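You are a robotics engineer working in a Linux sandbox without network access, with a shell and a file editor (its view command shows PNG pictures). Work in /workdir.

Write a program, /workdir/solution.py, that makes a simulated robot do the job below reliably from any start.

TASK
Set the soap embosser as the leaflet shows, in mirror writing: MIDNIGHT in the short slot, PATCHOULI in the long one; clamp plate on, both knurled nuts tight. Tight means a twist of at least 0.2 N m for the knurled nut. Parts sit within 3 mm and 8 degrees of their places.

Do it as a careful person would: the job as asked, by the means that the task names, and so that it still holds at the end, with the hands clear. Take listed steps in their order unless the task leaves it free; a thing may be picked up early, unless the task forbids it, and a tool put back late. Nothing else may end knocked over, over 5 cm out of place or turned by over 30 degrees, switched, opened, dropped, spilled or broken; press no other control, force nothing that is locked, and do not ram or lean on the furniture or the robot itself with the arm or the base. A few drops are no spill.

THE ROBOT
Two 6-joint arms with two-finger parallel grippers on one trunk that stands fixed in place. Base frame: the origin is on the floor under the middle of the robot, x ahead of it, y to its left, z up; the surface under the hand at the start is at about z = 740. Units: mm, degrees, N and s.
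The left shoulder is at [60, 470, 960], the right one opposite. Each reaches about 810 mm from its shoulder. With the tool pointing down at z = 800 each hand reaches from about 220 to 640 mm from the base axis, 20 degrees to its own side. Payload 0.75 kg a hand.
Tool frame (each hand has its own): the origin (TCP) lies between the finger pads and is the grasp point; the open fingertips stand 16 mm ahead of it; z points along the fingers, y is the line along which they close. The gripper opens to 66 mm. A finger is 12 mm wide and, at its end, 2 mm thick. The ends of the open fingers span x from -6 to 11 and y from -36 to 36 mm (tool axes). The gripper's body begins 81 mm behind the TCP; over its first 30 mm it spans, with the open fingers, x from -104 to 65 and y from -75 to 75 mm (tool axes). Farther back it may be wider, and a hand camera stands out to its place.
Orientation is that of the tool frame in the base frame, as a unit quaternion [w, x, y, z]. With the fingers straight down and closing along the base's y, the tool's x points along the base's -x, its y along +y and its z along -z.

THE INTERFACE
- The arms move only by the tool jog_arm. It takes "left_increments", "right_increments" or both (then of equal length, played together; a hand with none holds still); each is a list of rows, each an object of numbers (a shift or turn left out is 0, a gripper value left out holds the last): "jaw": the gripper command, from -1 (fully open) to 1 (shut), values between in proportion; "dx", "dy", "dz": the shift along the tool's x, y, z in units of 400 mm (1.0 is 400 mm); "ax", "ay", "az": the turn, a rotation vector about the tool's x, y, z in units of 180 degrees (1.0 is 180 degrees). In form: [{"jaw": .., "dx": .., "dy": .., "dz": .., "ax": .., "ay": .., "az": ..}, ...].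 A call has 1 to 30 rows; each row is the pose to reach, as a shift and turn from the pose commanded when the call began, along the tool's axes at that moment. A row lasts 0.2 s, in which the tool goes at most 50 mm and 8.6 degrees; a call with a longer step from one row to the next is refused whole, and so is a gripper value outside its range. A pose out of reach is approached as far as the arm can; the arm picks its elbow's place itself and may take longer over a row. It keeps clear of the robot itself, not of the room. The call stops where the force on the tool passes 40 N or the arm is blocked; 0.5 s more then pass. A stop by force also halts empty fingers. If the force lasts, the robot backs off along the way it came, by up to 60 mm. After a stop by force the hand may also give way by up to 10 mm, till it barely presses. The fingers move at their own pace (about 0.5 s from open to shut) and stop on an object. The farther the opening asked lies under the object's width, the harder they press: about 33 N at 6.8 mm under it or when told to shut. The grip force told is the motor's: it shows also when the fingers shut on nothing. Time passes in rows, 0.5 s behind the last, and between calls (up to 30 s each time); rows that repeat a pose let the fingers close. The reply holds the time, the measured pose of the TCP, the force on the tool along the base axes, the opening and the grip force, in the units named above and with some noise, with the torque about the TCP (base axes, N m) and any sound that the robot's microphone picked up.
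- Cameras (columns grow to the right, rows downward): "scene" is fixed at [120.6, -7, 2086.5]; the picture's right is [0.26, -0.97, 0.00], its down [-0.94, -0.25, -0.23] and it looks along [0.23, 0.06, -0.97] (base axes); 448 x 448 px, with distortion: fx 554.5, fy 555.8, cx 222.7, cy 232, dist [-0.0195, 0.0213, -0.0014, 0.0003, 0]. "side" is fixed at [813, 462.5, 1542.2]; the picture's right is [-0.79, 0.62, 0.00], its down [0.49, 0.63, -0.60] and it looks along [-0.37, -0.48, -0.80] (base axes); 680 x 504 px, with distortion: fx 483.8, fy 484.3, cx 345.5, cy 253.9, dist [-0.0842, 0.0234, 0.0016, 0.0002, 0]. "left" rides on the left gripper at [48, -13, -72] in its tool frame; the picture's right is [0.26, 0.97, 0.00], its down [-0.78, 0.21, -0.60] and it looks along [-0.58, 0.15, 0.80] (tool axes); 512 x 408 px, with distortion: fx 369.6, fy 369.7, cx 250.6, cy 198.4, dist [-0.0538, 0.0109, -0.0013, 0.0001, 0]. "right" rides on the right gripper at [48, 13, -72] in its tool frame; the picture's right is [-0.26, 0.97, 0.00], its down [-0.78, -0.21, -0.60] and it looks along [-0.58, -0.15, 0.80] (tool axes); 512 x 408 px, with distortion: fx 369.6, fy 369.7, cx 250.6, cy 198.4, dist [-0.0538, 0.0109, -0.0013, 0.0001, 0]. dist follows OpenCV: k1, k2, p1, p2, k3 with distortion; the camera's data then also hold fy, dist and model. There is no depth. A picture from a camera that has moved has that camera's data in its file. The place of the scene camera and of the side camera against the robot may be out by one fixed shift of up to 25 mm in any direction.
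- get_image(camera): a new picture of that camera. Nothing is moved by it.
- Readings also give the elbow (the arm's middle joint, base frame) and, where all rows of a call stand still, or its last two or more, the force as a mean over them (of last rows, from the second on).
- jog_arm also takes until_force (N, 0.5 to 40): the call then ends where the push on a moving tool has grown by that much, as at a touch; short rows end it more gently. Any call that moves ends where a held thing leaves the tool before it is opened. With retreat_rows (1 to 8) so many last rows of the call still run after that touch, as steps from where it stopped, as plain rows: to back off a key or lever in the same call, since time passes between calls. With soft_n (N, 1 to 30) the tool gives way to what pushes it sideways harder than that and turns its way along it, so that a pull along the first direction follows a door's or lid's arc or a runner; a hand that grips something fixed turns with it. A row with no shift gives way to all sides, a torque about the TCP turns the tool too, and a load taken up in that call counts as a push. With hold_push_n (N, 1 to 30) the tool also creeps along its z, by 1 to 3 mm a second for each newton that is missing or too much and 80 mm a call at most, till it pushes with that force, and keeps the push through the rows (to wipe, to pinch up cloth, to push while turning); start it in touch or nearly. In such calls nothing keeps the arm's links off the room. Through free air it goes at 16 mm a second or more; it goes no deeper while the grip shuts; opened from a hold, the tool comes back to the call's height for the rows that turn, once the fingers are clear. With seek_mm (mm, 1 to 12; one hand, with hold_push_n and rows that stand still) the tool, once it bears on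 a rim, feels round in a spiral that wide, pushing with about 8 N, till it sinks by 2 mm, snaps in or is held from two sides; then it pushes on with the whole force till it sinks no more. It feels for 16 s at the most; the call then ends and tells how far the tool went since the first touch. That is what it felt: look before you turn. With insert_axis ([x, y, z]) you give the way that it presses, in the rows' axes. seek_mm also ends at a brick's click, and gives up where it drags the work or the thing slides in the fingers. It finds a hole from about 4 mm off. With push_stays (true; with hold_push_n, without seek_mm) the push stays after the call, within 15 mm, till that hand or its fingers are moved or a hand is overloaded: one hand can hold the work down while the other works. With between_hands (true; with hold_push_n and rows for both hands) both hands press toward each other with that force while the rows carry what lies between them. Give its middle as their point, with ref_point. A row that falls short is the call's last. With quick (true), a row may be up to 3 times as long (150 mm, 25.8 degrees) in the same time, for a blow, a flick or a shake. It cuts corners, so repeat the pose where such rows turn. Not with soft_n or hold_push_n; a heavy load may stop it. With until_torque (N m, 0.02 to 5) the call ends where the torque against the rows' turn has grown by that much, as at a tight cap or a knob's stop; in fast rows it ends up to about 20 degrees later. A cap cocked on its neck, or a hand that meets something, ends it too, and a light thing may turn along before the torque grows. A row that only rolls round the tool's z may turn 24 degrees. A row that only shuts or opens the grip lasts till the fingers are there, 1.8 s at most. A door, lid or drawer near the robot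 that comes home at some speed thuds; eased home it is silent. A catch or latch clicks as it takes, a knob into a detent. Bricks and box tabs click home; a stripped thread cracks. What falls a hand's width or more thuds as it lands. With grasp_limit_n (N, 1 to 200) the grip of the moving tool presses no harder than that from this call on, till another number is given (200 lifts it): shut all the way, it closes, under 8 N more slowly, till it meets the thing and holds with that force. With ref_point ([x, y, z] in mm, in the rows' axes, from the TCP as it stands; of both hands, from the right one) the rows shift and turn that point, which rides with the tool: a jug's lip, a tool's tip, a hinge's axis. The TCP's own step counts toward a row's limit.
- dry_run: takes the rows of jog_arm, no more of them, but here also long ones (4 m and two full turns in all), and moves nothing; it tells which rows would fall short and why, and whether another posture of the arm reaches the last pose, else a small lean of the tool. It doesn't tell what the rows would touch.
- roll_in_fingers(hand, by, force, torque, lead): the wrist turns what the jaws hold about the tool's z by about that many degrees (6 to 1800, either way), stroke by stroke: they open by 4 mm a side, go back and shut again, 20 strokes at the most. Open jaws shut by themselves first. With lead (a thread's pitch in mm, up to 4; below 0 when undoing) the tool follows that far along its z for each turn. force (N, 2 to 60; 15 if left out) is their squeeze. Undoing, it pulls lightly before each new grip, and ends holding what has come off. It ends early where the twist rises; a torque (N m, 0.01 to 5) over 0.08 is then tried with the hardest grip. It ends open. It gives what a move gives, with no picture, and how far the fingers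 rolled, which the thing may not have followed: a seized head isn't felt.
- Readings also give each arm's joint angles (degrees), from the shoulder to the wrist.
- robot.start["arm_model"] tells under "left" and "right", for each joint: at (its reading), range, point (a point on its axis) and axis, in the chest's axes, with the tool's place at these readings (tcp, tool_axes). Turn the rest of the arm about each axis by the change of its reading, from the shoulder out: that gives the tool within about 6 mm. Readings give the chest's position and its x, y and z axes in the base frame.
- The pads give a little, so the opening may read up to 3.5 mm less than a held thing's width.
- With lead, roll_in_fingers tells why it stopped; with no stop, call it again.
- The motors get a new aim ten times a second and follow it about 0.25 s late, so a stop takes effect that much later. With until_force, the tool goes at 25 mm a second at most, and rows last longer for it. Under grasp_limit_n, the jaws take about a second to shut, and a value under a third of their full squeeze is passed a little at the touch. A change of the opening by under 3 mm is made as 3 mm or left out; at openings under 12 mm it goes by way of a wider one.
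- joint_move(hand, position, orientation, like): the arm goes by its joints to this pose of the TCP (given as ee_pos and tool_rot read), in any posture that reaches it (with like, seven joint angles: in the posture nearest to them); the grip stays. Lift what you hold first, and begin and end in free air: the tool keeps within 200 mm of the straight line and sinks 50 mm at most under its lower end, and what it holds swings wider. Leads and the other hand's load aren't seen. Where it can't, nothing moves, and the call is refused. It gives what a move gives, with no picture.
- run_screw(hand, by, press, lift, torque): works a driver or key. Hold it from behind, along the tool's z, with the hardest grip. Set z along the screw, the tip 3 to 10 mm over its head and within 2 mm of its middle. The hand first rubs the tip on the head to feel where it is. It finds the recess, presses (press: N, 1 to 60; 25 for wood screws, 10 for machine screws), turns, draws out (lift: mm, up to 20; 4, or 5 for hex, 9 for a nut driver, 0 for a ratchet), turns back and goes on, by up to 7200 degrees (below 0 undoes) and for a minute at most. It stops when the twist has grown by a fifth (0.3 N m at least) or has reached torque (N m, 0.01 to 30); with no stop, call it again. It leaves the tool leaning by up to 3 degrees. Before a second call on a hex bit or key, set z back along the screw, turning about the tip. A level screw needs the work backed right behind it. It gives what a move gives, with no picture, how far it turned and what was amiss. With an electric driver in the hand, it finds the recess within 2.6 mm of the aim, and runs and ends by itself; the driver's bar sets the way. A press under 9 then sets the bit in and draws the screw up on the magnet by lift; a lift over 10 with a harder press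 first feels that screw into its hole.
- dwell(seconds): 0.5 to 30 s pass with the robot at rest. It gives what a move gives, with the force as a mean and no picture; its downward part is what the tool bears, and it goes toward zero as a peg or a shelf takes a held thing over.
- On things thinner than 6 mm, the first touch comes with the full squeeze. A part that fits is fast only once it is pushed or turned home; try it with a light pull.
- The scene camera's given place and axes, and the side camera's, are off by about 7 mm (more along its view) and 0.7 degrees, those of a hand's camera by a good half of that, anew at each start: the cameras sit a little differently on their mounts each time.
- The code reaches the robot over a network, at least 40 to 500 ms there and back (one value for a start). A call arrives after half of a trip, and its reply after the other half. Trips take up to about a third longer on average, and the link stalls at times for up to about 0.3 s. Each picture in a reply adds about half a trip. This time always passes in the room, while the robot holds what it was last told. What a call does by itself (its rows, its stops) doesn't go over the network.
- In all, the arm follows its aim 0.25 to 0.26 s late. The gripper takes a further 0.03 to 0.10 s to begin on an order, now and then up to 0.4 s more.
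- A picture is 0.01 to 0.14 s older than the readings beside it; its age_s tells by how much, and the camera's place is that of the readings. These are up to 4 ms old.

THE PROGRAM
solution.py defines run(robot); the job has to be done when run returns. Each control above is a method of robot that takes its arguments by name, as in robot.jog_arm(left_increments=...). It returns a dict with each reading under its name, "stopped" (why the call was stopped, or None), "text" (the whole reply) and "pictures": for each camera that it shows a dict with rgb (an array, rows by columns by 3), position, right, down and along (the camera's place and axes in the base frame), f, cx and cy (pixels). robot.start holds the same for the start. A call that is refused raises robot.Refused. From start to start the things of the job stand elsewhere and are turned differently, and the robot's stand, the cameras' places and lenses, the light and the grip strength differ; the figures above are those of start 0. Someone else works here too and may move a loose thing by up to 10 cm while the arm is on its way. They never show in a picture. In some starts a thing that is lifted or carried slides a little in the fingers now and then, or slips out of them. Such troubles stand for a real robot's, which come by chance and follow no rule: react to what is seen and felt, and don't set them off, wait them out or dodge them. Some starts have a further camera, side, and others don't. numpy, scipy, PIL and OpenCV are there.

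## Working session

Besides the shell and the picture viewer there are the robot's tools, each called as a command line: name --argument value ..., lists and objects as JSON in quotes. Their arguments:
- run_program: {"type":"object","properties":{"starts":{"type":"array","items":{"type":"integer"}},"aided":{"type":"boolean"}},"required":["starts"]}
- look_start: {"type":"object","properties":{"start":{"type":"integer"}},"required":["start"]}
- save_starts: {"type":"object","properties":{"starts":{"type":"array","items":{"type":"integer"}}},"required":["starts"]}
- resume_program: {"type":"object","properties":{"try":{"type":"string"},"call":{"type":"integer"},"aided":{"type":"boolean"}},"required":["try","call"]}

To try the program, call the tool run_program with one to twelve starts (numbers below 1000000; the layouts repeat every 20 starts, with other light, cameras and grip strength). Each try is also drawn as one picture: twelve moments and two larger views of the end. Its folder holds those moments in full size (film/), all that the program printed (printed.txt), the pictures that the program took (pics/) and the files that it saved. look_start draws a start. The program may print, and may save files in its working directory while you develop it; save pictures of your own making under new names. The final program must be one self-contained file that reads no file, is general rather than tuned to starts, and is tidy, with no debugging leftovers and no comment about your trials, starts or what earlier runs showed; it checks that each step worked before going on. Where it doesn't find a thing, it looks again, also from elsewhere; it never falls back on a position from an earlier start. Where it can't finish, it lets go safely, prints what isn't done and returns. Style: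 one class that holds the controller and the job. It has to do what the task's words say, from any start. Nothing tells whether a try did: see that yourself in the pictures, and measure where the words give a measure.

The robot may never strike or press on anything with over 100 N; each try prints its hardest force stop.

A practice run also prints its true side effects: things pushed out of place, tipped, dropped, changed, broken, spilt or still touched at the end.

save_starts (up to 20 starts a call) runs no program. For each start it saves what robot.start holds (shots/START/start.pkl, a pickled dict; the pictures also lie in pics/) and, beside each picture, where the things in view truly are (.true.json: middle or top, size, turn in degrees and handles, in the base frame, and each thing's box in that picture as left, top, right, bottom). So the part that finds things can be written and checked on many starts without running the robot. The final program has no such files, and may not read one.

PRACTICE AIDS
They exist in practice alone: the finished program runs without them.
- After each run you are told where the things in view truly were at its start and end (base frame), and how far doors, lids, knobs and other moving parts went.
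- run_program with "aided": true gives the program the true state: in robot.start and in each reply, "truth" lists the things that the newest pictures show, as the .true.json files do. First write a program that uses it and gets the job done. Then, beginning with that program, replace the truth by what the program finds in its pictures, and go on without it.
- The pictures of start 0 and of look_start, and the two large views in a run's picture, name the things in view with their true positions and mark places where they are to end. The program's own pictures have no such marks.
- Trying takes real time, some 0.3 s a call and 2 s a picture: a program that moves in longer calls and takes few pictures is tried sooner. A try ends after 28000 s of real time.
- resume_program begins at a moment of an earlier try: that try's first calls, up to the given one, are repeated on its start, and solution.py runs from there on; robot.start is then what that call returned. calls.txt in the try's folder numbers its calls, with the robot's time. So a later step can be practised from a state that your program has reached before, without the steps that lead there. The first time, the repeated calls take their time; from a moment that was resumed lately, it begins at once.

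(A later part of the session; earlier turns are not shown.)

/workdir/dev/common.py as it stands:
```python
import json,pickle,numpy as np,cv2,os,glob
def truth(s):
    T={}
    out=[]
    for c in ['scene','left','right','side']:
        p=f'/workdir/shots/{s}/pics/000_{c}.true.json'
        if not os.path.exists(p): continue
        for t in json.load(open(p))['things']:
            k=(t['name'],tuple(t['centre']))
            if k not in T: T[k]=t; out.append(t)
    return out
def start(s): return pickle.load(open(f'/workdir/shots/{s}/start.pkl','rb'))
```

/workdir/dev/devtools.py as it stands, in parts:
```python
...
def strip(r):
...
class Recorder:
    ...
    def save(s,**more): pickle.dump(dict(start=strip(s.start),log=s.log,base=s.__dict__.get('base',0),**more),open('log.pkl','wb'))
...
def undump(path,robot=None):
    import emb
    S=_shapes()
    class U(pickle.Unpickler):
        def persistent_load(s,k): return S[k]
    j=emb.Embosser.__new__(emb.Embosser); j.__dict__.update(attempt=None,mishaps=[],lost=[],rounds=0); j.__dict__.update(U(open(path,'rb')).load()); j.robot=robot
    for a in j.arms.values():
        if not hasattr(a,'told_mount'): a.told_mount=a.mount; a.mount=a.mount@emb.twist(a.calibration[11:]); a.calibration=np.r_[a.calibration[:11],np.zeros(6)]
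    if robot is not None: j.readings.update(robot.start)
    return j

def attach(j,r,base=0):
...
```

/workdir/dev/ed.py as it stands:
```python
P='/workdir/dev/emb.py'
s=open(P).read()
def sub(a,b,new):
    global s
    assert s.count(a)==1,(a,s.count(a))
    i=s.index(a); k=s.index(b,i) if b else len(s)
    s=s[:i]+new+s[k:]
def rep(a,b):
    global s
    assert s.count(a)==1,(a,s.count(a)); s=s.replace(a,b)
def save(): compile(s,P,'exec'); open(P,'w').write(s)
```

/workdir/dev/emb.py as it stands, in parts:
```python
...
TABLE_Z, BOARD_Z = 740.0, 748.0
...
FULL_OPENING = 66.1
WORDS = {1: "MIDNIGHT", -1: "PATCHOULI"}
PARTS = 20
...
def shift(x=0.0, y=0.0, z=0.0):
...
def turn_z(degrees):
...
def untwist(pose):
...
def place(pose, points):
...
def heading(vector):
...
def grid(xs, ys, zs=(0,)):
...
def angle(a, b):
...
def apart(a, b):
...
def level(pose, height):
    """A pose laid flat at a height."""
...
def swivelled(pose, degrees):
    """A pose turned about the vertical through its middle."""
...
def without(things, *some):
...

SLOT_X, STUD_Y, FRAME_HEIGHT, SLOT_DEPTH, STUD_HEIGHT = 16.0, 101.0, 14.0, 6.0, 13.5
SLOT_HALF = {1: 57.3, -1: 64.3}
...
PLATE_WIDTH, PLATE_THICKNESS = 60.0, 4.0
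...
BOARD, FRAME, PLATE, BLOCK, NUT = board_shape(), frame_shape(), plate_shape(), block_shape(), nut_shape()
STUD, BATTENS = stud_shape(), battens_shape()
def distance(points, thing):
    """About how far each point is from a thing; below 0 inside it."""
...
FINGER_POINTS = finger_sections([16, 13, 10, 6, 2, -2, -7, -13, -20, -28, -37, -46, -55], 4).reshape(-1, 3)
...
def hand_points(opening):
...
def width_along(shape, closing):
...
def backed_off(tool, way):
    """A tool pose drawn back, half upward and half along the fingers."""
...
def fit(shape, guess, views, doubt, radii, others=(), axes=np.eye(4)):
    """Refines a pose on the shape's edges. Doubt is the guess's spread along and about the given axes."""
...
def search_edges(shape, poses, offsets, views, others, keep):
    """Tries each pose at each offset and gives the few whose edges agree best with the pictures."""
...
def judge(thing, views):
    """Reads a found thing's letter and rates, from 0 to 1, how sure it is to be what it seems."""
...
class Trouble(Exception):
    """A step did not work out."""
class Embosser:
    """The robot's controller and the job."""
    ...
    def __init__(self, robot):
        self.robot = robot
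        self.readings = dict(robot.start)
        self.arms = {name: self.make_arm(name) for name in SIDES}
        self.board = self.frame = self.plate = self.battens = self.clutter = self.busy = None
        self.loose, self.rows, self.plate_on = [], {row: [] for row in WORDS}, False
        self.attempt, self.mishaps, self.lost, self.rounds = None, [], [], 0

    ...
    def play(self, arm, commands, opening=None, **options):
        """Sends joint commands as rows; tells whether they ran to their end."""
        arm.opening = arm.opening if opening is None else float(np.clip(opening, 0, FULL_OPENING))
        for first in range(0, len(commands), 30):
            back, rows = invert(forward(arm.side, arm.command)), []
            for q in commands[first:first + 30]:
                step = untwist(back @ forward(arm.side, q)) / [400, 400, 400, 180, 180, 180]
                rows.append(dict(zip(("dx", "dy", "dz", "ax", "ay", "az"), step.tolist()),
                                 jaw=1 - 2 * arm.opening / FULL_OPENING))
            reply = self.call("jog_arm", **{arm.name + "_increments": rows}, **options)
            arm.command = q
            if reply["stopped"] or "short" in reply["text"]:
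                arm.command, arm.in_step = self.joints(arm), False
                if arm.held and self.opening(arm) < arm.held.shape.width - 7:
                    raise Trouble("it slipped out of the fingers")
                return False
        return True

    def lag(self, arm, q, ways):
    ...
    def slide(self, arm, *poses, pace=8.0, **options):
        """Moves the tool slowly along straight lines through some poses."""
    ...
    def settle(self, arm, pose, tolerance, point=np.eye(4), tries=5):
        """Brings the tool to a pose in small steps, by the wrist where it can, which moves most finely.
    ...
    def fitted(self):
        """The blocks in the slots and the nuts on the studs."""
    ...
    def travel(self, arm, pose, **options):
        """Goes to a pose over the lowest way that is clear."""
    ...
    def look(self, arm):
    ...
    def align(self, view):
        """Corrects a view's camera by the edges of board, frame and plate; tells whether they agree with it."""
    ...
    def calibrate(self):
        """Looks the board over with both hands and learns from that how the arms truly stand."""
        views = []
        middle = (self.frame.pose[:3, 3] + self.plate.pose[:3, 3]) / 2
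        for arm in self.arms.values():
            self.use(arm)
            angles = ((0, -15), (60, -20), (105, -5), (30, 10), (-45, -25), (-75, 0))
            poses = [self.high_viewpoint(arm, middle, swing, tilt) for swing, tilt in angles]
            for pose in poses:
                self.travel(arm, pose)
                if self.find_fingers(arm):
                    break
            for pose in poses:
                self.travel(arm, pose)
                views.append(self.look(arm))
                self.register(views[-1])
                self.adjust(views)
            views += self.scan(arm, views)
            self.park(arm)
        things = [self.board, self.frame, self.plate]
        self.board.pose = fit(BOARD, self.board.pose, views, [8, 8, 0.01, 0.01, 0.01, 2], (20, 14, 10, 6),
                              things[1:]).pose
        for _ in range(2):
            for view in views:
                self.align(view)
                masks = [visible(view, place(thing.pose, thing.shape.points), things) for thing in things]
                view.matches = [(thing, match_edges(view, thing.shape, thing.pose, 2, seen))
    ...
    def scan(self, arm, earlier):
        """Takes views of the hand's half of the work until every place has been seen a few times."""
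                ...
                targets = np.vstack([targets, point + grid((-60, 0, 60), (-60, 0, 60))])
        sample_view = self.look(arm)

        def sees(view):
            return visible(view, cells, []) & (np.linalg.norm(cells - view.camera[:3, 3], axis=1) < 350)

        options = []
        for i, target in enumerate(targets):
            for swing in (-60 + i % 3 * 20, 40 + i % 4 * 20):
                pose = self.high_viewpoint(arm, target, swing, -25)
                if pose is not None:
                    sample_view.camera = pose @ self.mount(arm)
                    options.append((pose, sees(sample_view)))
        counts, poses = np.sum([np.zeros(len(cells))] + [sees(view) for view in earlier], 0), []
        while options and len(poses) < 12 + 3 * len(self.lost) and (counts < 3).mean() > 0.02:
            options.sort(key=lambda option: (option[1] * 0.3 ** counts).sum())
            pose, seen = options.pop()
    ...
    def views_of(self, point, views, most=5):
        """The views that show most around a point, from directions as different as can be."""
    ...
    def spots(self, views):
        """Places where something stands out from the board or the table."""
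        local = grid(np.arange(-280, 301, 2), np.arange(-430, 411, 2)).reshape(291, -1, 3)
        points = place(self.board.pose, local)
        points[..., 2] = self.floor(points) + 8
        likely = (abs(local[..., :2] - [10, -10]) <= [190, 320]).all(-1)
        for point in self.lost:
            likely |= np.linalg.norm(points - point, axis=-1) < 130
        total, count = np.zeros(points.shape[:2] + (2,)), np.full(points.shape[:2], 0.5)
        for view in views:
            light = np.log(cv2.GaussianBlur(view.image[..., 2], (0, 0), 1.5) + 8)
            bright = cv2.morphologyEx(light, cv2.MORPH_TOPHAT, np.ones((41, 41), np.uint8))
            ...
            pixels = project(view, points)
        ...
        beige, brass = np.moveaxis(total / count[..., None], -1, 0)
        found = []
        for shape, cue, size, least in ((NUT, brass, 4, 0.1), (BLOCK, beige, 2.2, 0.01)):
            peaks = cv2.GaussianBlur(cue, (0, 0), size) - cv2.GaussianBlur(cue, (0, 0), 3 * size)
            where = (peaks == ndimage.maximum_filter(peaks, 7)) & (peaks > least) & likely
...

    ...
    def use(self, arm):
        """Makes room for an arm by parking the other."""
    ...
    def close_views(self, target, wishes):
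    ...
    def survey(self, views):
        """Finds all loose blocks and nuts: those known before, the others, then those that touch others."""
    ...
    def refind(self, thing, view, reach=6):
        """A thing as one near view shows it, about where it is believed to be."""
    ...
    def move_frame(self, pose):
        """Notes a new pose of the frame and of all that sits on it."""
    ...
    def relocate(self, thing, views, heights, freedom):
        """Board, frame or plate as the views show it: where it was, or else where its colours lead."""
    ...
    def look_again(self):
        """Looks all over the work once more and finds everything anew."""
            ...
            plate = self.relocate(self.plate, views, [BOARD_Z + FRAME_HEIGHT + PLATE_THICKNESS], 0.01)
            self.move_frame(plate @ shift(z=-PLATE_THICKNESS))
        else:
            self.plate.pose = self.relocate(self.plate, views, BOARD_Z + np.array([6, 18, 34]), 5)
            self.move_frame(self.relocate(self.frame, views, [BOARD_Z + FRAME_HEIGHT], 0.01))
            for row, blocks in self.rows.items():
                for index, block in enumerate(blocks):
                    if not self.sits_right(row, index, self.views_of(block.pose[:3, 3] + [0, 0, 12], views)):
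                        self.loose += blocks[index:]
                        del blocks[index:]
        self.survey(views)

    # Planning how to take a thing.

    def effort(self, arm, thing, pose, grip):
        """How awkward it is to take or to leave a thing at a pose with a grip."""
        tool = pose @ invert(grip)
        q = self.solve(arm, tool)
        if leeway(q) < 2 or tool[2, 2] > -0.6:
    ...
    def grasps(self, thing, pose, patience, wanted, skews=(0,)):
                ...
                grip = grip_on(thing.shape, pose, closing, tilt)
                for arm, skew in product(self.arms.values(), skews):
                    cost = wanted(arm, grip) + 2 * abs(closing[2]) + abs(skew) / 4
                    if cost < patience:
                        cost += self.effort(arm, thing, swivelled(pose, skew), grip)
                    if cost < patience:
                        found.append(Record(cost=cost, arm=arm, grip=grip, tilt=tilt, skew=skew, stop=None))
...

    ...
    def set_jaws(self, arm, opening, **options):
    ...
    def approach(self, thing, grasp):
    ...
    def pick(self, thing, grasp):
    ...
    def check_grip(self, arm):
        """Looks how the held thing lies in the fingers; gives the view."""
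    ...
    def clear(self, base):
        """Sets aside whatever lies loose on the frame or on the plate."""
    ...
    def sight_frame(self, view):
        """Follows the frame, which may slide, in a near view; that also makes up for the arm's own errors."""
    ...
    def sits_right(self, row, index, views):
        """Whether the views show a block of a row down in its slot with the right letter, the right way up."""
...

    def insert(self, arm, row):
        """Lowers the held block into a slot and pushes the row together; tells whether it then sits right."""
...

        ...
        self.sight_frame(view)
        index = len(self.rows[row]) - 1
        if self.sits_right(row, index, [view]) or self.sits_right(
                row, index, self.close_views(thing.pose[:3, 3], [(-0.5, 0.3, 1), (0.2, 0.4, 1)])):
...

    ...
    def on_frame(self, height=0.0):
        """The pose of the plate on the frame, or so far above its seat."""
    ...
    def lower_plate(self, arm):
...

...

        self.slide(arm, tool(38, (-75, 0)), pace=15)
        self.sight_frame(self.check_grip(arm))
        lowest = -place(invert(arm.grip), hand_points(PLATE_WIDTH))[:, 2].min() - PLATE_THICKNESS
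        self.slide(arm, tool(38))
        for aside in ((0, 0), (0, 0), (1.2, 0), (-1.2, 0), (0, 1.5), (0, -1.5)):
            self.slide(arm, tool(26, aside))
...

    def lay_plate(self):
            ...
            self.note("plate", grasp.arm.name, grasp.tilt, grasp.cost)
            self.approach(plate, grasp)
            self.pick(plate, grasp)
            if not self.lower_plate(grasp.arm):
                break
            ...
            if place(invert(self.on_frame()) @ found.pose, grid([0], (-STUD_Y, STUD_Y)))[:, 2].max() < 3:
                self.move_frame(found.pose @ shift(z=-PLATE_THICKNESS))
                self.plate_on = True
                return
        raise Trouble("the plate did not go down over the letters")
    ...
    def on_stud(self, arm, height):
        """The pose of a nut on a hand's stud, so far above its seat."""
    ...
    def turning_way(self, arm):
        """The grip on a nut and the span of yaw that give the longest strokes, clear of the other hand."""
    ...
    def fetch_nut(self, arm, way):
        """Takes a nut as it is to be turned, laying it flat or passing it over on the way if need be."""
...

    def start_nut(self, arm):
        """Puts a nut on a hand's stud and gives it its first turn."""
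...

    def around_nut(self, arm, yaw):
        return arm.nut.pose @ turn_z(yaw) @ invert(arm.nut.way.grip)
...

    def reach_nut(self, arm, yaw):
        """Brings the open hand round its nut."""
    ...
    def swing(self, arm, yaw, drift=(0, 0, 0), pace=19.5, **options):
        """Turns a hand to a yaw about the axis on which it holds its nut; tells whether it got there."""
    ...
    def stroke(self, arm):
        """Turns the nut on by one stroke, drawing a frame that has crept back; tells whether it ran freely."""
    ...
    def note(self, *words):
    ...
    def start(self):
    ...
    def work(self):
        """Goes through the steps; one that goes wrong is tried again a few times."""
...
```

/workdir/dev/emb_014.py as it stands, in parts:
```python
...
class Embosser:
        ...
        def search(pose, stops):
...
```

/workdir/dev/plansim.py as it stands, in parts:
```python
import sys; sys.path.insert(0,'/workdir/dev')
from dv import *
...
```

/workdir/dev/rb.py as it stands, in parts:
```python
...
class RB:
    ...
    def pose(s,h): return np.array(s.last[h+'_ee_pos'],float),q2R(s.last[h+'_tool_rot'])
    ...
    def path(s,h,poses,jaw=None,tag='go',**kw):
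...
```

View /workdir/v/a.png

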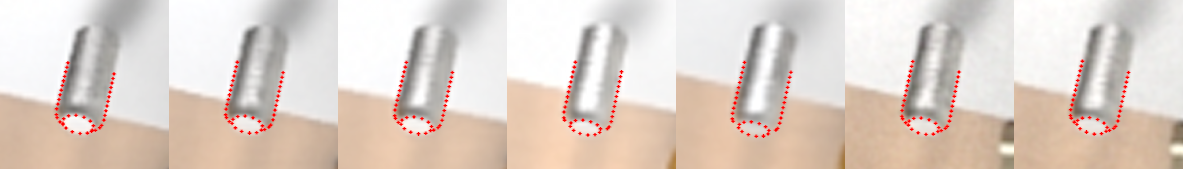

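```bash
cd /workdir; export OMP_NUM_THREADS=1; cat > e.py <<'E'
import sys; sys.path.insert(0,'/workdir/dev')
from ed import rep,sub,save
rep("16.0, 101.0, 14.0, 6.0, 13.5","16.0, 101.0, 14.0, 6.0, 14.0")
# plate
rep('''        self.slide(arm, tool(38, (-75, 0)), pace=15)
        self.sight_frame(self.check_grip(arm))
        lowest = -place(invert(arm.grip), hand_points(PLATE_WIDTH))[:, 2].min() - PLATE_THICKNESS
        self.slide(arm, tool(38))
''','''        self.slide(arm, tool(38), pace=15)
        self.check_grip(arm)
        lowest = -place(invert(arm.grip), hand_points(PLATE_WIDTH))[:, 2].min() - PLATE_THICKNESS
''')
rep('''            self.approach(plate, grasp)
            self.pick(plate, grasp)
''','''            if apart(plate.pose, self.frame.pose) > 40:
                self.use(grasp.arm)
                self.travel(grasp.arm, self.on_frame(38) @ invert(grasp.grip), opening=FULL_OPENING)
                self.sight_frame(self.look(grasp.arm))
            self.approach(plate, grasp)
            self.pick(plate, grasp)
''')
rep('''                self.move_frame(found.pose @ shift(z=-PLATE_THICKNESS))
                self.plate_on = True
''','''                self.plate.pose, self.plate_on = self.on_frame(), True
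                self.move_frame(level(found.pose, BOARD_Z + FRAME_HEIGHT))
''')
# nuts
sub("    def start_nut(self, arm):","    def around_nut(self",'''    def sight_stud(self, arm, view):
        """Follows the plate in a near view, and a hand's stud, which need not stand in the middle of its bore."""
        self.move_frame(level(self.frame.pose, BOARD_Z + FRAME_HEIGHT))
        plate = self.refind(self.plate, view, 9)
        plate = fit(PLATE, plate.pose, [view], [2, 2, 1, 0.3, 0.3, 1], (3, 2, 2), [arm.held] + self.fitted())
        foot, steps = plate.pose @ shift(y=arm.side * STUD_Y), np.arange(-2.4, 2.5, 0.2)
        foot = foot @ turn_z(heading(place(invert(foot), view.camera[:3, 3])))
        guess, = search_edges(STUD, [foot], grid(steps, steps), [view], [], 1)
        stud = fit(STUD, guess, [view], [0.5, 0.5, 0.01, 0.01, 0.01, 0.01], (2, 2), [arm.held])
        self.note("stud", plate.score, plate.count, untwist(invert(self.plate.pose) @ plate.pose), stud.score, stud.count, untwist(invert(foot) @ stud.pose)[:2])
        if plate.score < 0.5:
            raise Trouble("the plate is not where it was")
        aside = (stud.pose[:3, 3] - foot[:3, 3]) * (stud.score > 0.45)
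        self.move_frame(shift(*aside) @ plate.pose @ shift(z=-PLATE_THICKNESS))

    def nut_has_sunk(self, arm):
        """Whether a look shows the held nut upright and down over the end of its stud."""
        view = self.check_grip(arm)
        plate = fit(PLATE, self.plate.pose, [view], [2, 2, 2, 0.4, 0.4, 0.7], (12, 9, 6, 4, 3, 2),
                    [arm.held] + self.fitted())
        nut = invert(plate.pose @ invert(self.plate.pose) @ self.on_stud(arm, 0)) @ arm.held.pose
        self.note("sunk", plate.score, plate.count, plate.spread[2], nut[:3, 3], angle(nut[:3, 2], [0, 0, 1]), self.readings[arm.name + "_contact_force"])
        return nut[2, 3] < STUD_HEIGHT - PLATE_THICKNESS - 2 and np.hypot(*nut[:2, 3]) < 3.5 and nut[2, 2] > 0.985

    def lower_nut(self, arm, way, aside=(0, 0)):
        """Lowers the held nut onto its stud, stirring it if it stays on top; tells whether it has gone on."""
        top = STUD_HEIGHT - PLATE_THICKNESS

        def grip():
            return shift(*arm.grip[:3, 3] - way.grip[:3, 3]) @ way.grip

        def tool(height):
            return self.on_stud(arm, height) @ shift(*aside) @ turn_z(way.first) @ invert(grip())

        self.travel(arm, tool(top + 25) @ shift(x=-9))
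        self.sight_stud(arm, self.check_grip(arm))
        self.slide(arm, tool(top + 3.5))
        self.settle(arm, tool(top + 3), [0.5, 0.5, 1.2, 1.5, 1.5, 3], grip())
        self.note("over", aside, (invert(self.on_stud(arm, 0)) @ self.tool(arm) @ grip())[:3, 3])
        pressed = shift(z=tool(top - 5)[2, 3] - self.tool(arm)[2, 3]) @ self.tool(arm)
        self.slide(arm, pressed, pace=3, free=False)
        self.note("down", (invert(self.on_stud(arm, 0)) @ self.tool(arm) @ grip())[:3, 3])
        if self.nut_has_sunk(arm):
            return True
        spiral = [turn_z(40 * i)[:3, 0] * 2.8 * min(1, i / 12, (24 - i) / 3) for i in range(25)]
        self.slide(arm, *[shift(*point) @ pressed for point in spiral], pace=3, free=False)
        self.note("stirred", (invert(self.on_stud(arm, 0)) @ self.tool(arm) @ grip())[:3, 3])
        if self.nut_has_sunk(arm):
            return True
        self.slide(arm, tool(top + 20))
        return False

    def start_nut(self, arm):
        """Puts a nut on a hand's stud and gives it its first turn."""
        self.clear(self.plate)
        way = self.turning_way(arm)
        self.note("way", arm.name, way.first, way.last, way.grip[0, 2])
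        nut = self.fetch_nut(arm, way)
        if not any(self.lower_nut(arm, way) for _ in range(4)):
            raise Trouble("the nut did not go onto its stud")
        self.loose, self.rounds, arm.held = without(self.loose, nut), 0, None
        arm.nut = Record(shape=NUT, pose=self.on_stud(arm, 6), seat=self.on_stud(arm, 0)[:3, 3],
                         way=way, drags=[], twist=0.0)
        self.swing(arm, way.last, (0, 0, -1))
        self.set_jaws(arm, NUT.width + 12)
        self.swing(arm, way.first)
        for _ in range(2):
            self.stroke(arm)
        self.slide(arm, backed_off(self.tool(arm), 30))

''')
# looking again
rep('''            self.move_frame(plate @ shift(z=-PLATE_THICKNESS))
        else:
            self.plate.pose = self.relocate(self.plate, views, BOARD_Z + np.array([6, 18, 34]), 5)
            self.move_frame(self.relocate(self.frame, views, [BOARD_Z + FRAME_HEIGHT], 0.01))
            for row, blocks in self.rows.items():
                for index, block in enumerate(blocks):
                    if not self.sits_right(row, index, self.views_of(block.pose[:3, 3] + [0, 0, 12], views)):
                        self.loose += blocks[index:]
                        del blocks[index:]
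        self.survey(views)
''','''            self.move_frame(plate @ shift(z=-PLATE_THICKNESS))
        else:
            self.plate.pose = self.relocate(self.plate, views, BOARD_Z + np.array([6, 18, 34]), 5)
            self.move_frame(self.relocate(self.frame, views, [BOARD_Z + FRAME_HEIGHT], 0.01))
        aligned = [view for view in views if self.align(view)]
        views = aligned if len(aligned) > 0.7 * len(views) else views
        for arm in self.arms.values():
            if arm.nut and not self.stays_on(arm, views):
                arm.nut = None
        for row, blocks in self.rows.items():
            for index in range(0 if self.plate_on else len(blocks)):
                if not self.stays_set(row, index, views):
                    self.loose += blocks[index:]
                    del blocks[index:]
                    break
        self.survey(views)
''')
rep('''    def insert(self, arm, row):''','''    def stays_set(self, row, index, views):
        """Whether a block of a row sits right, by the views at hand or else by closer ones."""
        top = self.rows[row][index].pose[:3, 3] + [0, 0, 12]
        return (self.sits_right(row, index, self.views_of(top, views)) or
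                self.sits_right(row, index, self.close_views(top, [(-0.5, 0.3, 1), (0.2, 0.4, 1)])))

    def insert(self, arm, row):''')
sub("        index = len(self.rows[row]) - 1\n","            return True\n        self.loose.append(self.rows","        if self.stays_set(row, len(self.rows[row]) - 1, [view]):\n")
rep('''    def reach_nut(self, arm, yaw):''','''    def stays_on(self, arm, views):
        """Whether a hand's nut is on its stud, by the views at hand or else by closer ones."""
        middle = self.on_stud(arm, 3)[:3, 3]
        for closer in (False, True):
            seeing = self.close_views(middle, [(-0.5, 0, 1), (0.3, 0, 1)]) if closer else self.views_of(middle, views)
            found = max((judge(fit(NUT, self.on_stud(arm, height), seeing, [1.5, 1.5, 1, 1, 1, 0.01], (5, 3, 2)), seeing)
                         for height in (0, 3, 6)), key=lambda found: found.merit)
            self.note("stays", arm.name, found.score, found.merit, found.pose[:3, 3] - middle)
            if found.merit > 0.45 and np.hypot(*found.pose[:2, 3] - middle[:2]) < 3.5:
                arm.nut.pose = shift(*found.pose[:3, 3] - middle) @ self.on_stud(arm, 3)
                return True
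        return False

    def reach_nut(self, arm, yaw):''')
rep('''                views.append(self.look(arm))
        return views

    def inspect''','''                views.append(self.look(arm))
                self.align(views[-1])
        return views

    def inspect''')
# scans from elsewhere
rep("            for swing in (-60 + i % 3 * 20, 40 + i % 4 * 20):","            for swing in (-60 + (i + self.scans) % 3 * 20, 40 + (i + self.scans) % 4 * 20):")
rep("        self.attempt, self.mishaps, self.lost, self.rounds = None, [], [], 0","        self.attempt, self.mishaps, self.lost, self.scans, self.rounds = None, [], [], 0, 0")
rep('''        views = []
        for arm in self.arms.values():
            self.use(arm)
            views += self.scan(arm, views)
''','''        views, self.scans = [], self.scans + 1
        for arm in self.arms.values():
            self.use(arm)
            views += self.scan(arm, views)
''')
rep('''        self.survey(views)

    def next_step''','''        self.survey(views)
        if len(self.loose) < PARTS:
            self.look_again()

    def next_step''')
# no second thing between the pads
rep('''                        cost += self.effort(arm, thing, swivelled(pose, skew), grip)
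''','''                        cost += self.effort(arm, thing, swivelled(pose, skew), grip) + pinching
''')
rep('''                for arm, skew in product(self.arms.values(), skews):
''','''                pads = place(pose @ invert(grip), hand_points(width_along(thing.shape, closing) - 4)[:len(FINGER_POINTS)])
                pinching = 15 * any(distance(pads, other).min() < 0 for other in neighbours)
                for arm, skew in product(self.arms.values(), skews):
''')
rep('''        found = []
        for closing in thing.shape.closings:''','''        found = []
        neighbours = [other for other in without(self.loose + self.fitted(), thing) if apart(other.pose, pose) < 35]
        for closing in thing.shape.closings:''')
save()
E
python e.py && sed -i 's/lost=\[\],rounds=0)/lost=[],rounds=0,scans=0)/' dev/devtools.py && cat > solution.py <<'E'
import sys; sys.path.insert(0,'/workdir/dev')
import emb, devtools, traceback
from emb import *
def run(robot):
    r=devtools.Recorder(robot); j=Embosser(r); devtools.attach(j,r)
    emb.WORDS.update({1:'',-1:''})
    lower=j.lower_nut; tested=set()
    def lower_nut(arm,way):
        if arm.name not in tested:
            tested.add(arm.name)
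            for aside in ((0,0),(1.3,0),(0,-1.3),(-2,0),(0,2)):
                if lower(arm,way,aside): j.slide(arm,shift(z=22)@j.tool(arm))
        return lower(arm,way)
    j.lower_nut=lower_nut
    try: j.start(); j.work()
    except Exception: traceback.print_exc(file=sys.stdout,limit=-2)
    r.save()
E
python dev/plansim.py 4 9 | tail -4 | cut -c1-200
```

```text
4 1/8s M:rl I:lll N:rl I:ll H:lll T:rl P:rl A:lll T:rl O:rl U:rll
9 1/7s M:rl D:ll N:rl I:rrl H:ll P:rl T:rl O:l*l U:rl
```

run_program --starts '[16,9,4,18]'

```text
start 16: the program ran to its end; ended at 3915 s after 2269 calls; force stops 1, the hardest at 41 N; side effects: none; picture: runs/017_start16/film.png
truly, at the start (base frame, mm): clamp plate middle [342.0, 156.0, 762.0], turned -90.0 degrees; letter m block middle [522.0, 38.0, 762.0], turned 75.0 degrees; letter i block middle [248.0, 165.0, 747.0], turned 23.0 degrees; letter d block middle [519.0, 242.0, 762.0], turned -75.0 degrees; letter n block middle [505.0, -110.0, 762.0], turned -66.0 degrees; letter i block middle [546.0, 310.0, 754.0], turned -79.0 degrees; letter g block middle [268.0, 333.0, 754.0], turned 116.0 degrees; letter h block middle [466.0, 342.0, 762.0], turned 99.0 degrees; letter t block middle [497.0, -80.0, 762.0], turned -81.0 degrees; letter p block middle [265.0, 39.0, 754.0], turned -70.0 degrees; letter a block middle [354.0, 430.0, 762.0], turned 125.0 degrees; letter t block middle [538.0, -2.0, 754.0], turned -149.0 degrees; letter c block middle [540.0, 146.0, 754.0], turned 158.0 degrees; letter h block middle [246.0, 283.0, 748.0], turned 17.0 degrees; letter o block middle [255.0, 117.0, 747.0], turned 128.0 degrees; letter u block middle [323.0, -8.0, 762.0], turned -147.0 degrees
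truly, at the end (base frame, mm): clamp plate middle [432.0, 212.0, 764.0], turned -124.0 degrees; letter m block middle [552.0, 23.0, 747.0], turned -108.0 degrees; letter i block middle [244.0, 165.0, 747.0], turned 2.0 degrees; letter d block middle [546.0, 239.0, 748.0], turned -99.0 degrees; letter n block middle [481.0, -116.0, 762.0], turned -69.0 degrees; letter i block middle [546.0, 310.0, 754.0], turned -79.0 degrees; letter g block middle [262.0, 334.0, 754.0], turned 115.0 degrees; letter h block middle [460.0, 338.0, 762.0], turned 94.0 degrees; letter t block middle [474.0, -85.0, 762.0], turned -84.0 degrees; letter p block middle [242.0, 45.0, 754.0], turned -88.0 degrees; letter a block middle [355.0, 434.0, 762.0], turned 121.0 degrees; letter t block middle [538.0, -2.0, 754.0], turned -150.0 degrees; letter c block middle [540.0, 146.0, 754.0], turned 158.0 degrees; letter h block middle [246.0, 283.0, 748.0], turned 17.0 degrees; letter o block middle [243.0, 117.0, 747.0], turned 176.0 degrees; letter u block middle [303.0, -5.0, 762.0], turned -152.0 degrees
Trouble with tightening the right nut: the nut did not get tight.
Trouble with tightening the left nut: the fingers missed the nut.
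Trouble with tightening the left nut: the nut did not get tight.
Trouble with tightening the right nut: the nut did not get tight.
Trouble with tightening the right nut: the fingers missed the nut.
Trouble with tightening the right nut: the nut did not get tight.
Trouble with tightening the right nut: the nut is not on its stud.

start 9: the program ran to its end; ended at 1374 s after 800 calls; force stops 0; side effects: none; picture: runs/017_start9/film.png
truly, at the start (base frame, mm): clamp plate middle [442.0, 56.0, 762.0], turned -90.0 degrees; letter m block middle [616.0, -28.0, 762.0], turned 50.0 degrees; letter i block middle [396.0, 202.0, 762.0], turned 126.0 degrees; letter d block middle [552.0, 209.0, 762.0], turned 172.0 degrees; letter n block middle [413.0, -183.0, 762.0], turned 25.0 degrees; letter i block middle [365.0, -71.0, 747.0], turned -177.0 degrees; letter g block middle [581.0, 311.0, 762.0], turned 55.0 degrees; letter h block middle [656.0, 265.0, 748.0], turned 104.0 degrees; letter t block middle [443.0, 223.0, 762.0], turned -149.0 degrees; letter p block middle [504.0, -207.0, 762.0], turned -145.0 degrees; letter a block middle [421.0, 300.0, 762.0], turned 43.0 degrees; letter t block middle [364.0, -160.0, 754.0], turned 70.0 degrees; letter c block middle [398.0, 249.0, 762.0], turned 126.0 degrees; letter h block middle [493.0, 261.0, 762.0], turned 12.0 degrees; letter o block middle [638.0, 103.0, 754.0], turned -176.0 degrees; letter u block middle [452.0, -234.0, 754.0], turned 0.0 degrees
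truly, at the end (base frame, mm): clamp plate middle [535.0, 73.0, 764.0], turned -100.0 degrees; letter m block middle [616.0, -28.0, 762.0], turned 50.0 degrees; letter i block middle [396.0, 202.0, 762.0], turned 126.0 degrees; letter d block middle [552.0, 209.0, 762.0], turned 172.0 degrees; letter n block middle [413.0, -183.0, 762.0], turned 25.0 degrees; letter i block middle [365.0, -71.0, 747.0], turned -177.0 degrees; letter g block middle [582.0, 311.0, 762.0], turned 55.0 degrees; letter h block middle [656.0, 265.0, 748.0], turned 104.0 degrees; letter t block middle [444.0, 223.0, 762.0], turned -149.0 degrees; letter p block middle [504.0, -207.0, 762.0], turned -145.0 degrees; letter a block middle [422.0, 300.0, 762.0], turned 43.0 degrees; letter t block middle [364.0, -160.0, 754.0], turned 70.0 degrees; letter c block middle [399.0, 249.0, 762.0], turned 126.0 degrees; letter h block middle [494.0, 261.0, 762.0], turned 12.0 degrees; letter o block middle [638.0, 103.0, 754.0], turned -176.0 degrees; letter u block middle [452.0, -234.0, 754.0], turned 0.0 degrees
Trouble with putting on the right nut: it is not where it should be.

start 4: the program ran to its end; ended at 1609 s after 896 calls; force stops 0; side effects: none; picture: runs/017_start4/film.png
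truly, at the start (base frame, mm): clamp plate middle [342.0, -44.0, 762.0], turned -90.0 degrees; letter m block middle [465.0, -194.0, 762.0], turned 94.0 degrees; letter i block middle [550.0, 147.0, 747.0], turned 18.0 degrees; letter d block middle [264.0, 114.0, 754.0], turned -179.0 degrees; letter n block middle [543.0, -69.0, 754.0], turned 15.0 degrees; letter i block middle [518.0, 58.0, 762.0], turned -138.0 degrees; letter g block middle [456.0, 101.0, 762.0], turned -104.0 degrees; letter h block middle [245.0, -23.0, 747.0], turned 156.0 degrees; letter t block middle [339.0, -303.0, 762.0], turned 78.0 degrees; letter p block middle [475.0, -345.0, 747.0], turned -93.0 degrees; letter a block middle [562.0, 195.0, 748.0], turned 103.0 degrees; letter t block middle [489.0, -229.0, 762.0], turned 4.0 degrees; letter c block middle [285.0, 38.0, 762.0], turned -105.0 degrees; letter h block middle [444.0, 235.0, 762.0], turned -84.0 degrees; letter o block middle [266.0, -189.0, 754.0], turned -99.0 degrees; letter u block middle [559.0, -316.0, 748.0], turned -97.0 degrees
truly, at the end (base frame, mm): clamp plate middle [442.0, -49.0, 764.0], turned -91.0 degrees; letter m block middle [466.0, -193.0, 762.0], turned 94.0 degrees; letter i block middle [550.0, 147.0, 747.0], turned 18.0 degrees; letter d block middle [264.0, 114.0, 754.0], turned -179.0 degrees; letter n block middle [543.0, -69.0, 754.0], turned 15.0 degrees; letter i block middle [519.0, 59.0, 762.0], turned -138.0 degrees; letter g block middle [457.0, 102.0, 762.0], turned -104.0 degrees; letter h block middle [245.0, -23.0, 747.0], turned 156.0 degrees; letter t block middle [340.0, -302.0, 762.0], turned 78.0 degrees; letter p block middle [475.0, -345.0, 747.0], turned -93.0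 degrees; letter a block middle [562.0, 195.0, 748.0], turned 103.0 degrees; letter t block middle [490.0, -228.0, 762.0], turned 3.0 degrees; letter c block middle [286.0, 39.0, 762.0], turned -105.0 degrees; letter h block middle [445.0, 236.0, 762.0], turned -84.0 degrees; letter o block middle [266.0, -189.0, 754.0], turned -99.0 degrees; letter u block middle [559.0, -316.0, 748.0], turned -97.0 degrees
Trouble with putting on the left nut: the plate is not where it was.
Trouble with tightening the left nut: the nut is not on its stud.

start 18: the program ran to its end; ended at 1107 s after 600 calls; force stops 0; side effects: none; picture: runs/017_start18/film.png
truly, at the start (base frame, mm): clamp plate middle [392.0, 6.0, 762.0], turned -90.0 degrees; letter m block middle [446.0, -23.0, 762.0], turned 172.0 degrees; letter i block middle [593.0, 171.0, 754.0], turned -144.0 degrees; letter d block middle [606.0, 218.0, 748.0], turned 62.0 degrees; letter n block middle [297.0, -165.0, 747.0], turned -41.0 degrees; letter i block middle [339.0, 261.0, 762.0], turned -31.0 degrees; letter g block middle [343.0, 194.0, 762.0], turned -85.0 degrees; letter h block middle [560.0, -61.0, 762.0], turned -30.0 degrees; letter t block middle [300.0, -9.0, 747.0], turned -179.0 degrees; letter p block middle [570.0, 24.0, 762.0], turned -41.0 degrees; letter a block middle [440.0, 151.0, 762.0], turned 2.0 degrees; letter t block middle [421.0, -163.0, 762.0], turned -2.0 degrees; letter c block middle [495.0, 183.0, 762.0], turned -72.0 degrees; letter h block middle [591.0, 246.0, 747.0], turned -164.0 degrees; letter o block middle [563.0, -110.0, 762.0], turned -104.0 degrees; letter u block middle [503.0, -156.0, 762.0], turned -146.0 degrees
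truly, at the end (base frame, mm): clamp plate middle [491.0, 1.0, 764.0], turned -95.0 degrees; letter m block middle [446.0, -23.0, 762.0], turned 172.0 degrees; letter i block middle [593.0, 171.0, 754.0], turned -144.0 degrees; letter d block middle [606.0, 218.0, 748.0], turned 62.0 degrees; letter n block middle [297.0, -165.0, 747.0], turned -41.0 degrees; letter i block middle [339.0, 261.0, 762.0], turned -32.0 degrees; letter g block middle [343.0, 194.0, 762.0], turned -85.0 degrees; letter h block middle [560.0, -61.0, 762.0], turned -30.0 degrees; letter t block middle [300.0, -9.0, 747.0], turned -179.0 degrees; letter p block middle [570.0, 24.0, 762.0], turned -41.0 degrees; letter a block middle [440.0, 151.0, 762.0], turned 2.0 degrees; letter t block middle [421.0, -163.0, 762.0], turned -2.0 degrees; letter c block middle [495.0, 183.0, 762.0], turned -72.0 degrees; letter h block middle [591.0, 246.0, 747.0], turned -164.0 degrees; letter o block middle [563.0, -110.0, 762.0], turned -104.0 degrees; letter u block middle [503.0, -156.0, 762.0], turned -146.0 degrees
```

```bash
cd /workdir; cat > dev/nutlog.py <<'E'
import sys,re
for run in sys.argv[1:]:
    print(run); line=''
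    for l in open(f'/workdir/runs/{run}/notes.txt'):
        w=l.split(); k=w[1]; b=re.findall(r'\[([^\]]*)\]',l)
        if k=='stud': print(line); line=f'{w[0]} pl{w[2][1:]}/{w[3]} st'+re.search(r'\] 0(\S+) (\d+)',l).expand(r'\1/\2')+f'({b[1]})'
        elif k=='over' and '(' in l and len(b[0].split())==3: line+=' '+re.search(r'\(.*\)',l).group().replace(' ','')+f' o[{b[0]}]'
        elif k in('down','stirred') and len(b[0].split())==3: line+=f' {k[0]}[{b[0]}]'
        elif k=='sunk': line+=f' SEE{w[2][1:]}[{b[0]}]'+'%.0f°'%float(re.search(r'\] (\S+)',l).group(1))+' F%.0f'%float(b[1].split(',')[2])
        elif k in('way','TROUBLE','fingers','laid'): print(line); line=l.strip()[:70]
    print(line)
E
python dev/nutlog.py 017_start{16,9,4,18} | sed -e 's/-0\.0/0/g;s/\.0\b//g;s/\b0\././g' | grep -v "^$\|fingers [lr]"
```

```text
017_start16
109 laid .93 224 [-.2 -.3 -.6 0 0 0] [.1 .4 .2 .2 .3 
109 way right 97.50 7.50 -.56
120 pl.82/185 st.93/43(.2 .2) (0,0) o[-.4 .2 13.8] d[1.3 .7 9.4] SEE.92[.3 .8 10.3]0° F3 s[-.1 -.1 5.5] SEE.93[.1 -.6 6.5]1° F1
132 pl.83/198 st.92/46(.3 -.1) (1.3,0) o[.4 -.5 12.3] d[1.6 1.4 9.8] SEE.92[.7 1.6 10.6]1° F5 s[1.5 -.4 5.6] SEE.93[-.5 -.9 6.6]1° F0
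145 pl.92/176 st.90/32(.4 -.6) (0,-1.3) o[.4 -.9 12.9] d[.6 -.8 5.8] SEE.92[-.8 -1.9 6.6]1° F2
153 pl.91/182 st.93/39(.7 -.9) (-2,0) o[-2.2 -.3 12.7] d[-.1 1.1 10] SEE.92[-2 .6 10.7]1° F4 s[.1 1.9 9.9] SEE.92[-1.7 1.1 10.7]0° F4
163 pl.91/190 st.90/41(.6 -.9) (0,2) o[.2 2.1 12.4] d[.7 2.3 9.4] SEE.92[-1.4 1.7 10.7]1° F4 s[1.4 3.6 9.6] SEE.91[-.8 2.9 10.7]1° F5
176 pl.91/177 st.94/30(.7 -.9) (0,0) o[.1 -.8 11.8] d[.2 -.9 5.7] SEE.90[.9 -1.6 6.4]1° F3
201 way left 127.50 -22.50 .00
212 pl.77/72 st.86/46(-.4 -.1) (0,0) o[.1 .7 13.8] d[.1 1 5.6] SEE.84[-1.5 .3 4.6]1° F2
218 pl.87/75 st.83/46(-.4 -.8) (1.3,0) o[2.1 -.6 14.5] d[3.1 -.6 8.6] SEE.84[1.7 -2 9]1° F5 s[4.7 -2.3 8.5] SEE.82[3.1 -3.3 8.9]1° F6
231 pl.77/75 st.86/46(-.6 -.6) (0,-1.3) o[-.1 -1.5 12.9] d[1.8 -1.8 9.8] SEE.87[-.1 -2.6 9.1]2° F8 s[2.3 -2.9 9.6] SEE.87[.4 -3.7 9.2]2° F7
242 pl.71/73 st.84/46(-.2 -.9) (-2,0) o[-2.3 .3 14.1] d[0 -.6 10] SEE.87[-2.1 -1.4 9.4]2° F10 s[-1.2 .9 6] SEE.84[-1.6 .3 5.3]2° F4
250 pl.72/74 st.83/46(-.8 -1.1) (0,2) o[.2 2 12.9] d[1.6 2 8.7] SEE.92[-.5 .7 8.5]1° F6 s[-.6 1.7 4.6] SEE.90[-1.4 .2 4.7]0° F0
258 pl.84/73 st.80/46(-.1 -.6) (0,0) o[.4 .1 12.5] d[1.7 -.2 8.6] SEE.85[0 -1.7 9.2]1° F6 s[2.9 0 8.6] SEE.80[1.8 -1.5 10.2]1° F4
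269 pl.84/74 st.79/46(-.2 -.9) (0,0) o[-.4 0 12] d[-.4 .6 4.3] SEE.83[-1.8 -.5 5.2]2° F2
554 TROUBLE the nut did not get tight
1030 TROUBLE the fingers missed the nut
1192 TROUBLE the nut did not get tight
1489 TROUBLE the nut did not get tight
1650 TROUBLE the fingers missed the nut
1839 TROUBLE the nut did not get tight
2086 TROUBLE the nut is not on its stud
017_start9
107 laid .92 200 [.5 -1.2 6.8 3.6 -.2 -1.1] [.1 .5 .2 .2 .4 .
128 laid .96 209 [1.4 -1.2 6.9 -3.8 -.1 .1] [.1 .5 .2 .2 .4 .
151 laid .94 212 [-2 .8 -.8 -.1 -.2 .1] [.1 .5 .2 .2 .4 0
151 way right 90.00 -7.50 -.47
169 TROUBLE it is not where it should be
233 way right 90.00 -7.50 -.47
242 pl.78/173 st.83/46(.3 .8) (0,0) o[.3 .5 13.3] d[2.7 1.8 11.4] SEE.86[4.4 1.2 10.7]1° F7 s[2 2.4 11.4] SEE.85[3.7 1.6 10.7]1° F4
255 pl.83/174 st.89/46(.9 1.1) (1.3,0) o[.8 .1 13.4] d[1.1 .8 9.6] SEE.88[1.2 -1.1 10]1° F5 s[1.9 1.1 6.3] SEE.89[.4 -1.5 6.5]1° F2
267 pl.79/167 st.85/46(.5 1.1) (0,-1.3) o[.1 -1.6 13.2] d[1 -.9 9.7] SEE.90[1.1 -3.1 10.6]2° F5 s[1.8 .4 9.8] SEE.89[2.3 -1.8 10.5]2° F3
275 pl.81/172 st.89/46(.4 1.2) (-2,0) o[-1.6 .1 12.7] d[-1 1.5 9.5] SEE.88[-1.1 -.7 10.3]2° F4 s[-1.5 .5 5.4] SEE.91[-.1 -1 6.4]1° F2
286 pl.82/163 st.84/43(.8 .1) (0,2) o[.1 2 13.1] d[2 3.5 10.5] SEE.87[2.3 1.5 10.6]2° F6 s[1.6 4.1 10.9] SEE.87[1.8 2.3 10.8]2° F3
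297 pl.82/160 st.86/42(.9 .2) (0,0) o[-.4 0 12.6] d[-.2 0 7] SEE.91[-.1 -.9 6.4]1° F4
317 way left 15.00 -112.50 -.21
345 pl.84/49 st.84/46(-.8 1.4) (0,0) o[-.5 .4 12.6] d[-.3 .1 5.5] SEE.90[.6 -1.1 6.3]1° F4
356 pl.73/50 st.83/46(.3 .9) (1.3,0) o[1.5 .4 12.3] d[1.7 -.2 10] SEE.89[2.3 -1.3 10.3]0° F6 s[3.4 -.3 9.8] SEE.88[3.4 -1.3 10.6]0° F5
366 pl.88/54 st.82/46(-.4 1.4) (0,-1.3) o[-.1 -1.7 12.8] d[.4 -2.2 9.8] SEE.86[1.6 -3.3 9.7]1° F6 s[1.8 -2.1 9.7] SEE.86[2.9 -3 9.9]1° F3
379 pl.85/53 st.81/46(-.4 1.3) (-2,0) o[-1.9 .4 12.6] d[-1.4 -.1 5.8] SEE.87[.1 -.8 6.6]1° F1
386 pl.58/53 st.49/46(-1.7 2.1) (0,2) o[.2 2.1 14.1] d[.4 1.8 10.6] SEE.82[1.5 .7 11.2]0° F8 s[3.4 -.3 9.9] SEE.75[5.2 .3 9.9]1° F4
396 pl.84/55 st.85/46(-1.1 .1) (0,0) o[0 .3 13.7] d[.7 .4 9.8] SEE.82[1.4 -.1 10.4]1° F9 s[.3 .9 5.4] SEE.90[.8 .5 6.3]0° F3
017_start4
152 laid .91 208 [-1.2 -.7 -.5 0 .2 0] [.1 .4 .2 .2 .4 0
152 way right 30.00 -120.00 .00
162 pl.77/73 st.84/46(-1.6 -.3) (0,0) o[0 -.2 14.2] d[-.1 .5 5.8] SEE.79[1.5 .8 6.3]1° F4
170 pl.63/70 st.91/46(-1.7 -1.2) (1.3,0) o[1.4 0 13.4] d[1 -.1 7.7] SEE.75[2.3 .9 9.3]0° F5 s[1.9 .1 4.3] SEE.75[1.9 .4 5.1]0° F0
182 pl.79/72 st.88/46(-1 -1.4) (0,-1.3) o[-.6 -1.2 12] d[.5 -.6 6.4] SEE.67[1.5 .2 7.4]0° F0
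192 pl.84/76 st.89/46(-.8 -1.2) (-2,0) o[-1.9 .1 12.8] d[-1.6 .3 7.5] SEE.75[-1.1 .4 9.3]1° F6 s[-1.9 1.3 7.7] SEE.76[-1.3 1.5 9.6]1° F1
201 pl.85/75 st.87/46(-.6 -1) (0,2) o[-.2 2.2 13.1] d[-.1 1.8 6.9] SEE.73[.1 3.4 8.7]1° F6 s[-.4 3.2 6.9] SEE.68[.2 4.3 8.5]1° F3
214 pl.80/75 st.88/46(-1 -.4) (0,0) o[.1 .1 12.2] d[.8 .4 9.1] SEE.74[2.1 1.1 9.7]1° F5 s[.5 .5 6] SEE.75[1.6 .7 6]1° F2
238 way left 112.50 -37.50 .00
251 pl.76/49 st.83/46(.2 .8) (0,0) o[-1.4 .8 12.5] d[-.4 .1 10.4] SEE.88[-1 .9 10.1]2° F8 s[-1.4 .9 6.4] SEE.70[-1.6 1 3.9]1° F3
264 pl.50/49 st.85/46(-.6 .9)
264 TROUBLE the plate is not where it was
325 way left 112.50 -37.50 .00
336 pl.73/45 st.88/46(-.3 .5) (0,0) o[-.3 -.5 13.6] d[-.2 -.6 10.1] SEE.84[-1.6 .6 9.8]1° F9 s[-1.5 .5 5.8] SEE.75[-1.8 .7 4.5]1° F2
661 TROUBLE the nut is not on its stud
017_start18
110 laid .87 206 [-.6 1 -.1 0 0 -.1] [.1 .4 .2 .2 .4 .
110 way right 37.50 -112.50 .00
120 pl.81/57 st.91/46(-.8 1.2) (0,0) o[1 .1 12.7] d[.4 -.3 4.7] SEE.91[1.8 -.8 4.6]1° F2
131 pl.83/59 st.94/46(-.8 1.2) (1.3,0) o[1.2 -.1 12.6] d[-.1 -1.2 5.9] SEE.84[1.8 -.9 4.9]1° F5
140 pl.56/64 st.94/46(-2 -1.1) (0,-1.3) o[-.1 -1 12.9] d[-.4 -.9 4.6] SEE.83[1.2 -1.2 5.4]1° F0
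149 pl.52/63 st.86/46(-2.3 -1.2) (-2,0) o[-1.4 -.1 13.6] d[-.7 -.6 5.3] SEE.88[1 -1.2 6]1° F4
155 pl.78/66 st.92/46(-.9 -1.6) (0,2) o[-.2 2.2 13.3] d[-.4 2 10.5] SEE.88[.7 1.5 10]2° F7 s[1.4 6.2 10.7] SEE.78[2.4 5.5 10.1]1° F3
166 pl.84/59 st.83/46(0 1.1) (0,0) o[.3 -.1 14.1] d[1.3 .7 9.9] SEE.83[2.2 .2 10.1]2° F7 s[1.1 3.5 9.8] SEE.80[2 2.9 9.9]1° F5
175 pl.84/56 st.89/46(-.1 1.1) (0,0) o[.4 -.3 13.4] d[.9 .1 5.8] SEE.92[1.2 1.9 5.6]2° F4
195 way left 120.00 -30.00 .00
206 pl.68/54 st.95/46(.1 .8) (0,0) o[.3 -.1 13] d[-.2 .5 6.3] SEE.89[0 -.5 5.8]2° F4
214 pl.65/53 st.97/46(-.1 .4) (1.3,0) o[1.1 .1 12.8] d[0 .2 5.9] SEE.93[0 -.4 5.6]2° F4
222 pl.66/56 st.94/46(0 .4) (0,-1.3) o[.1 -1.5 12.4] d[.4 -1.8 8.7] SEE.92[-.7 -3 9.3]2° F8 s[.5 -2.7 8.8] SEE.82[.2 -3.9 9.9]2° F4
231 pl.82/51 st.95/46(.8 -.1) (-2,0) o[-1.6 -.2 14.7] d[-1.3 -1 8.4] SEE.89[-2 -2.5 9]2° F7 s[-.3 -1.2 8.6] SEE.91[-.8 -2.6 8.9]2° F4
244 pl.86/52 st.95/46(.7 -.2) (0,2) o[-.6 2.1 13] d[-1 1.7 6] SEE.89[-1.1 .2 5.7]1° F1
250 pl.67/54 st.90/46(-.9 -.1) (0,0) o[0 -.1 13.1] d[1.2 -1.2 9.1] SEE.82[-.6 -2.2 9]1° F8 s[1.3 -.4 9.3] SEE.83[.1 -1.6 8.7]1° F4
261 pl.85/54 st.89/46(.4 -1.2) (0,0) o[0 .5 13.2] d[-.5 1.1 5.7] SEE.80[-1.1 .1 5.1]1° F3
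```

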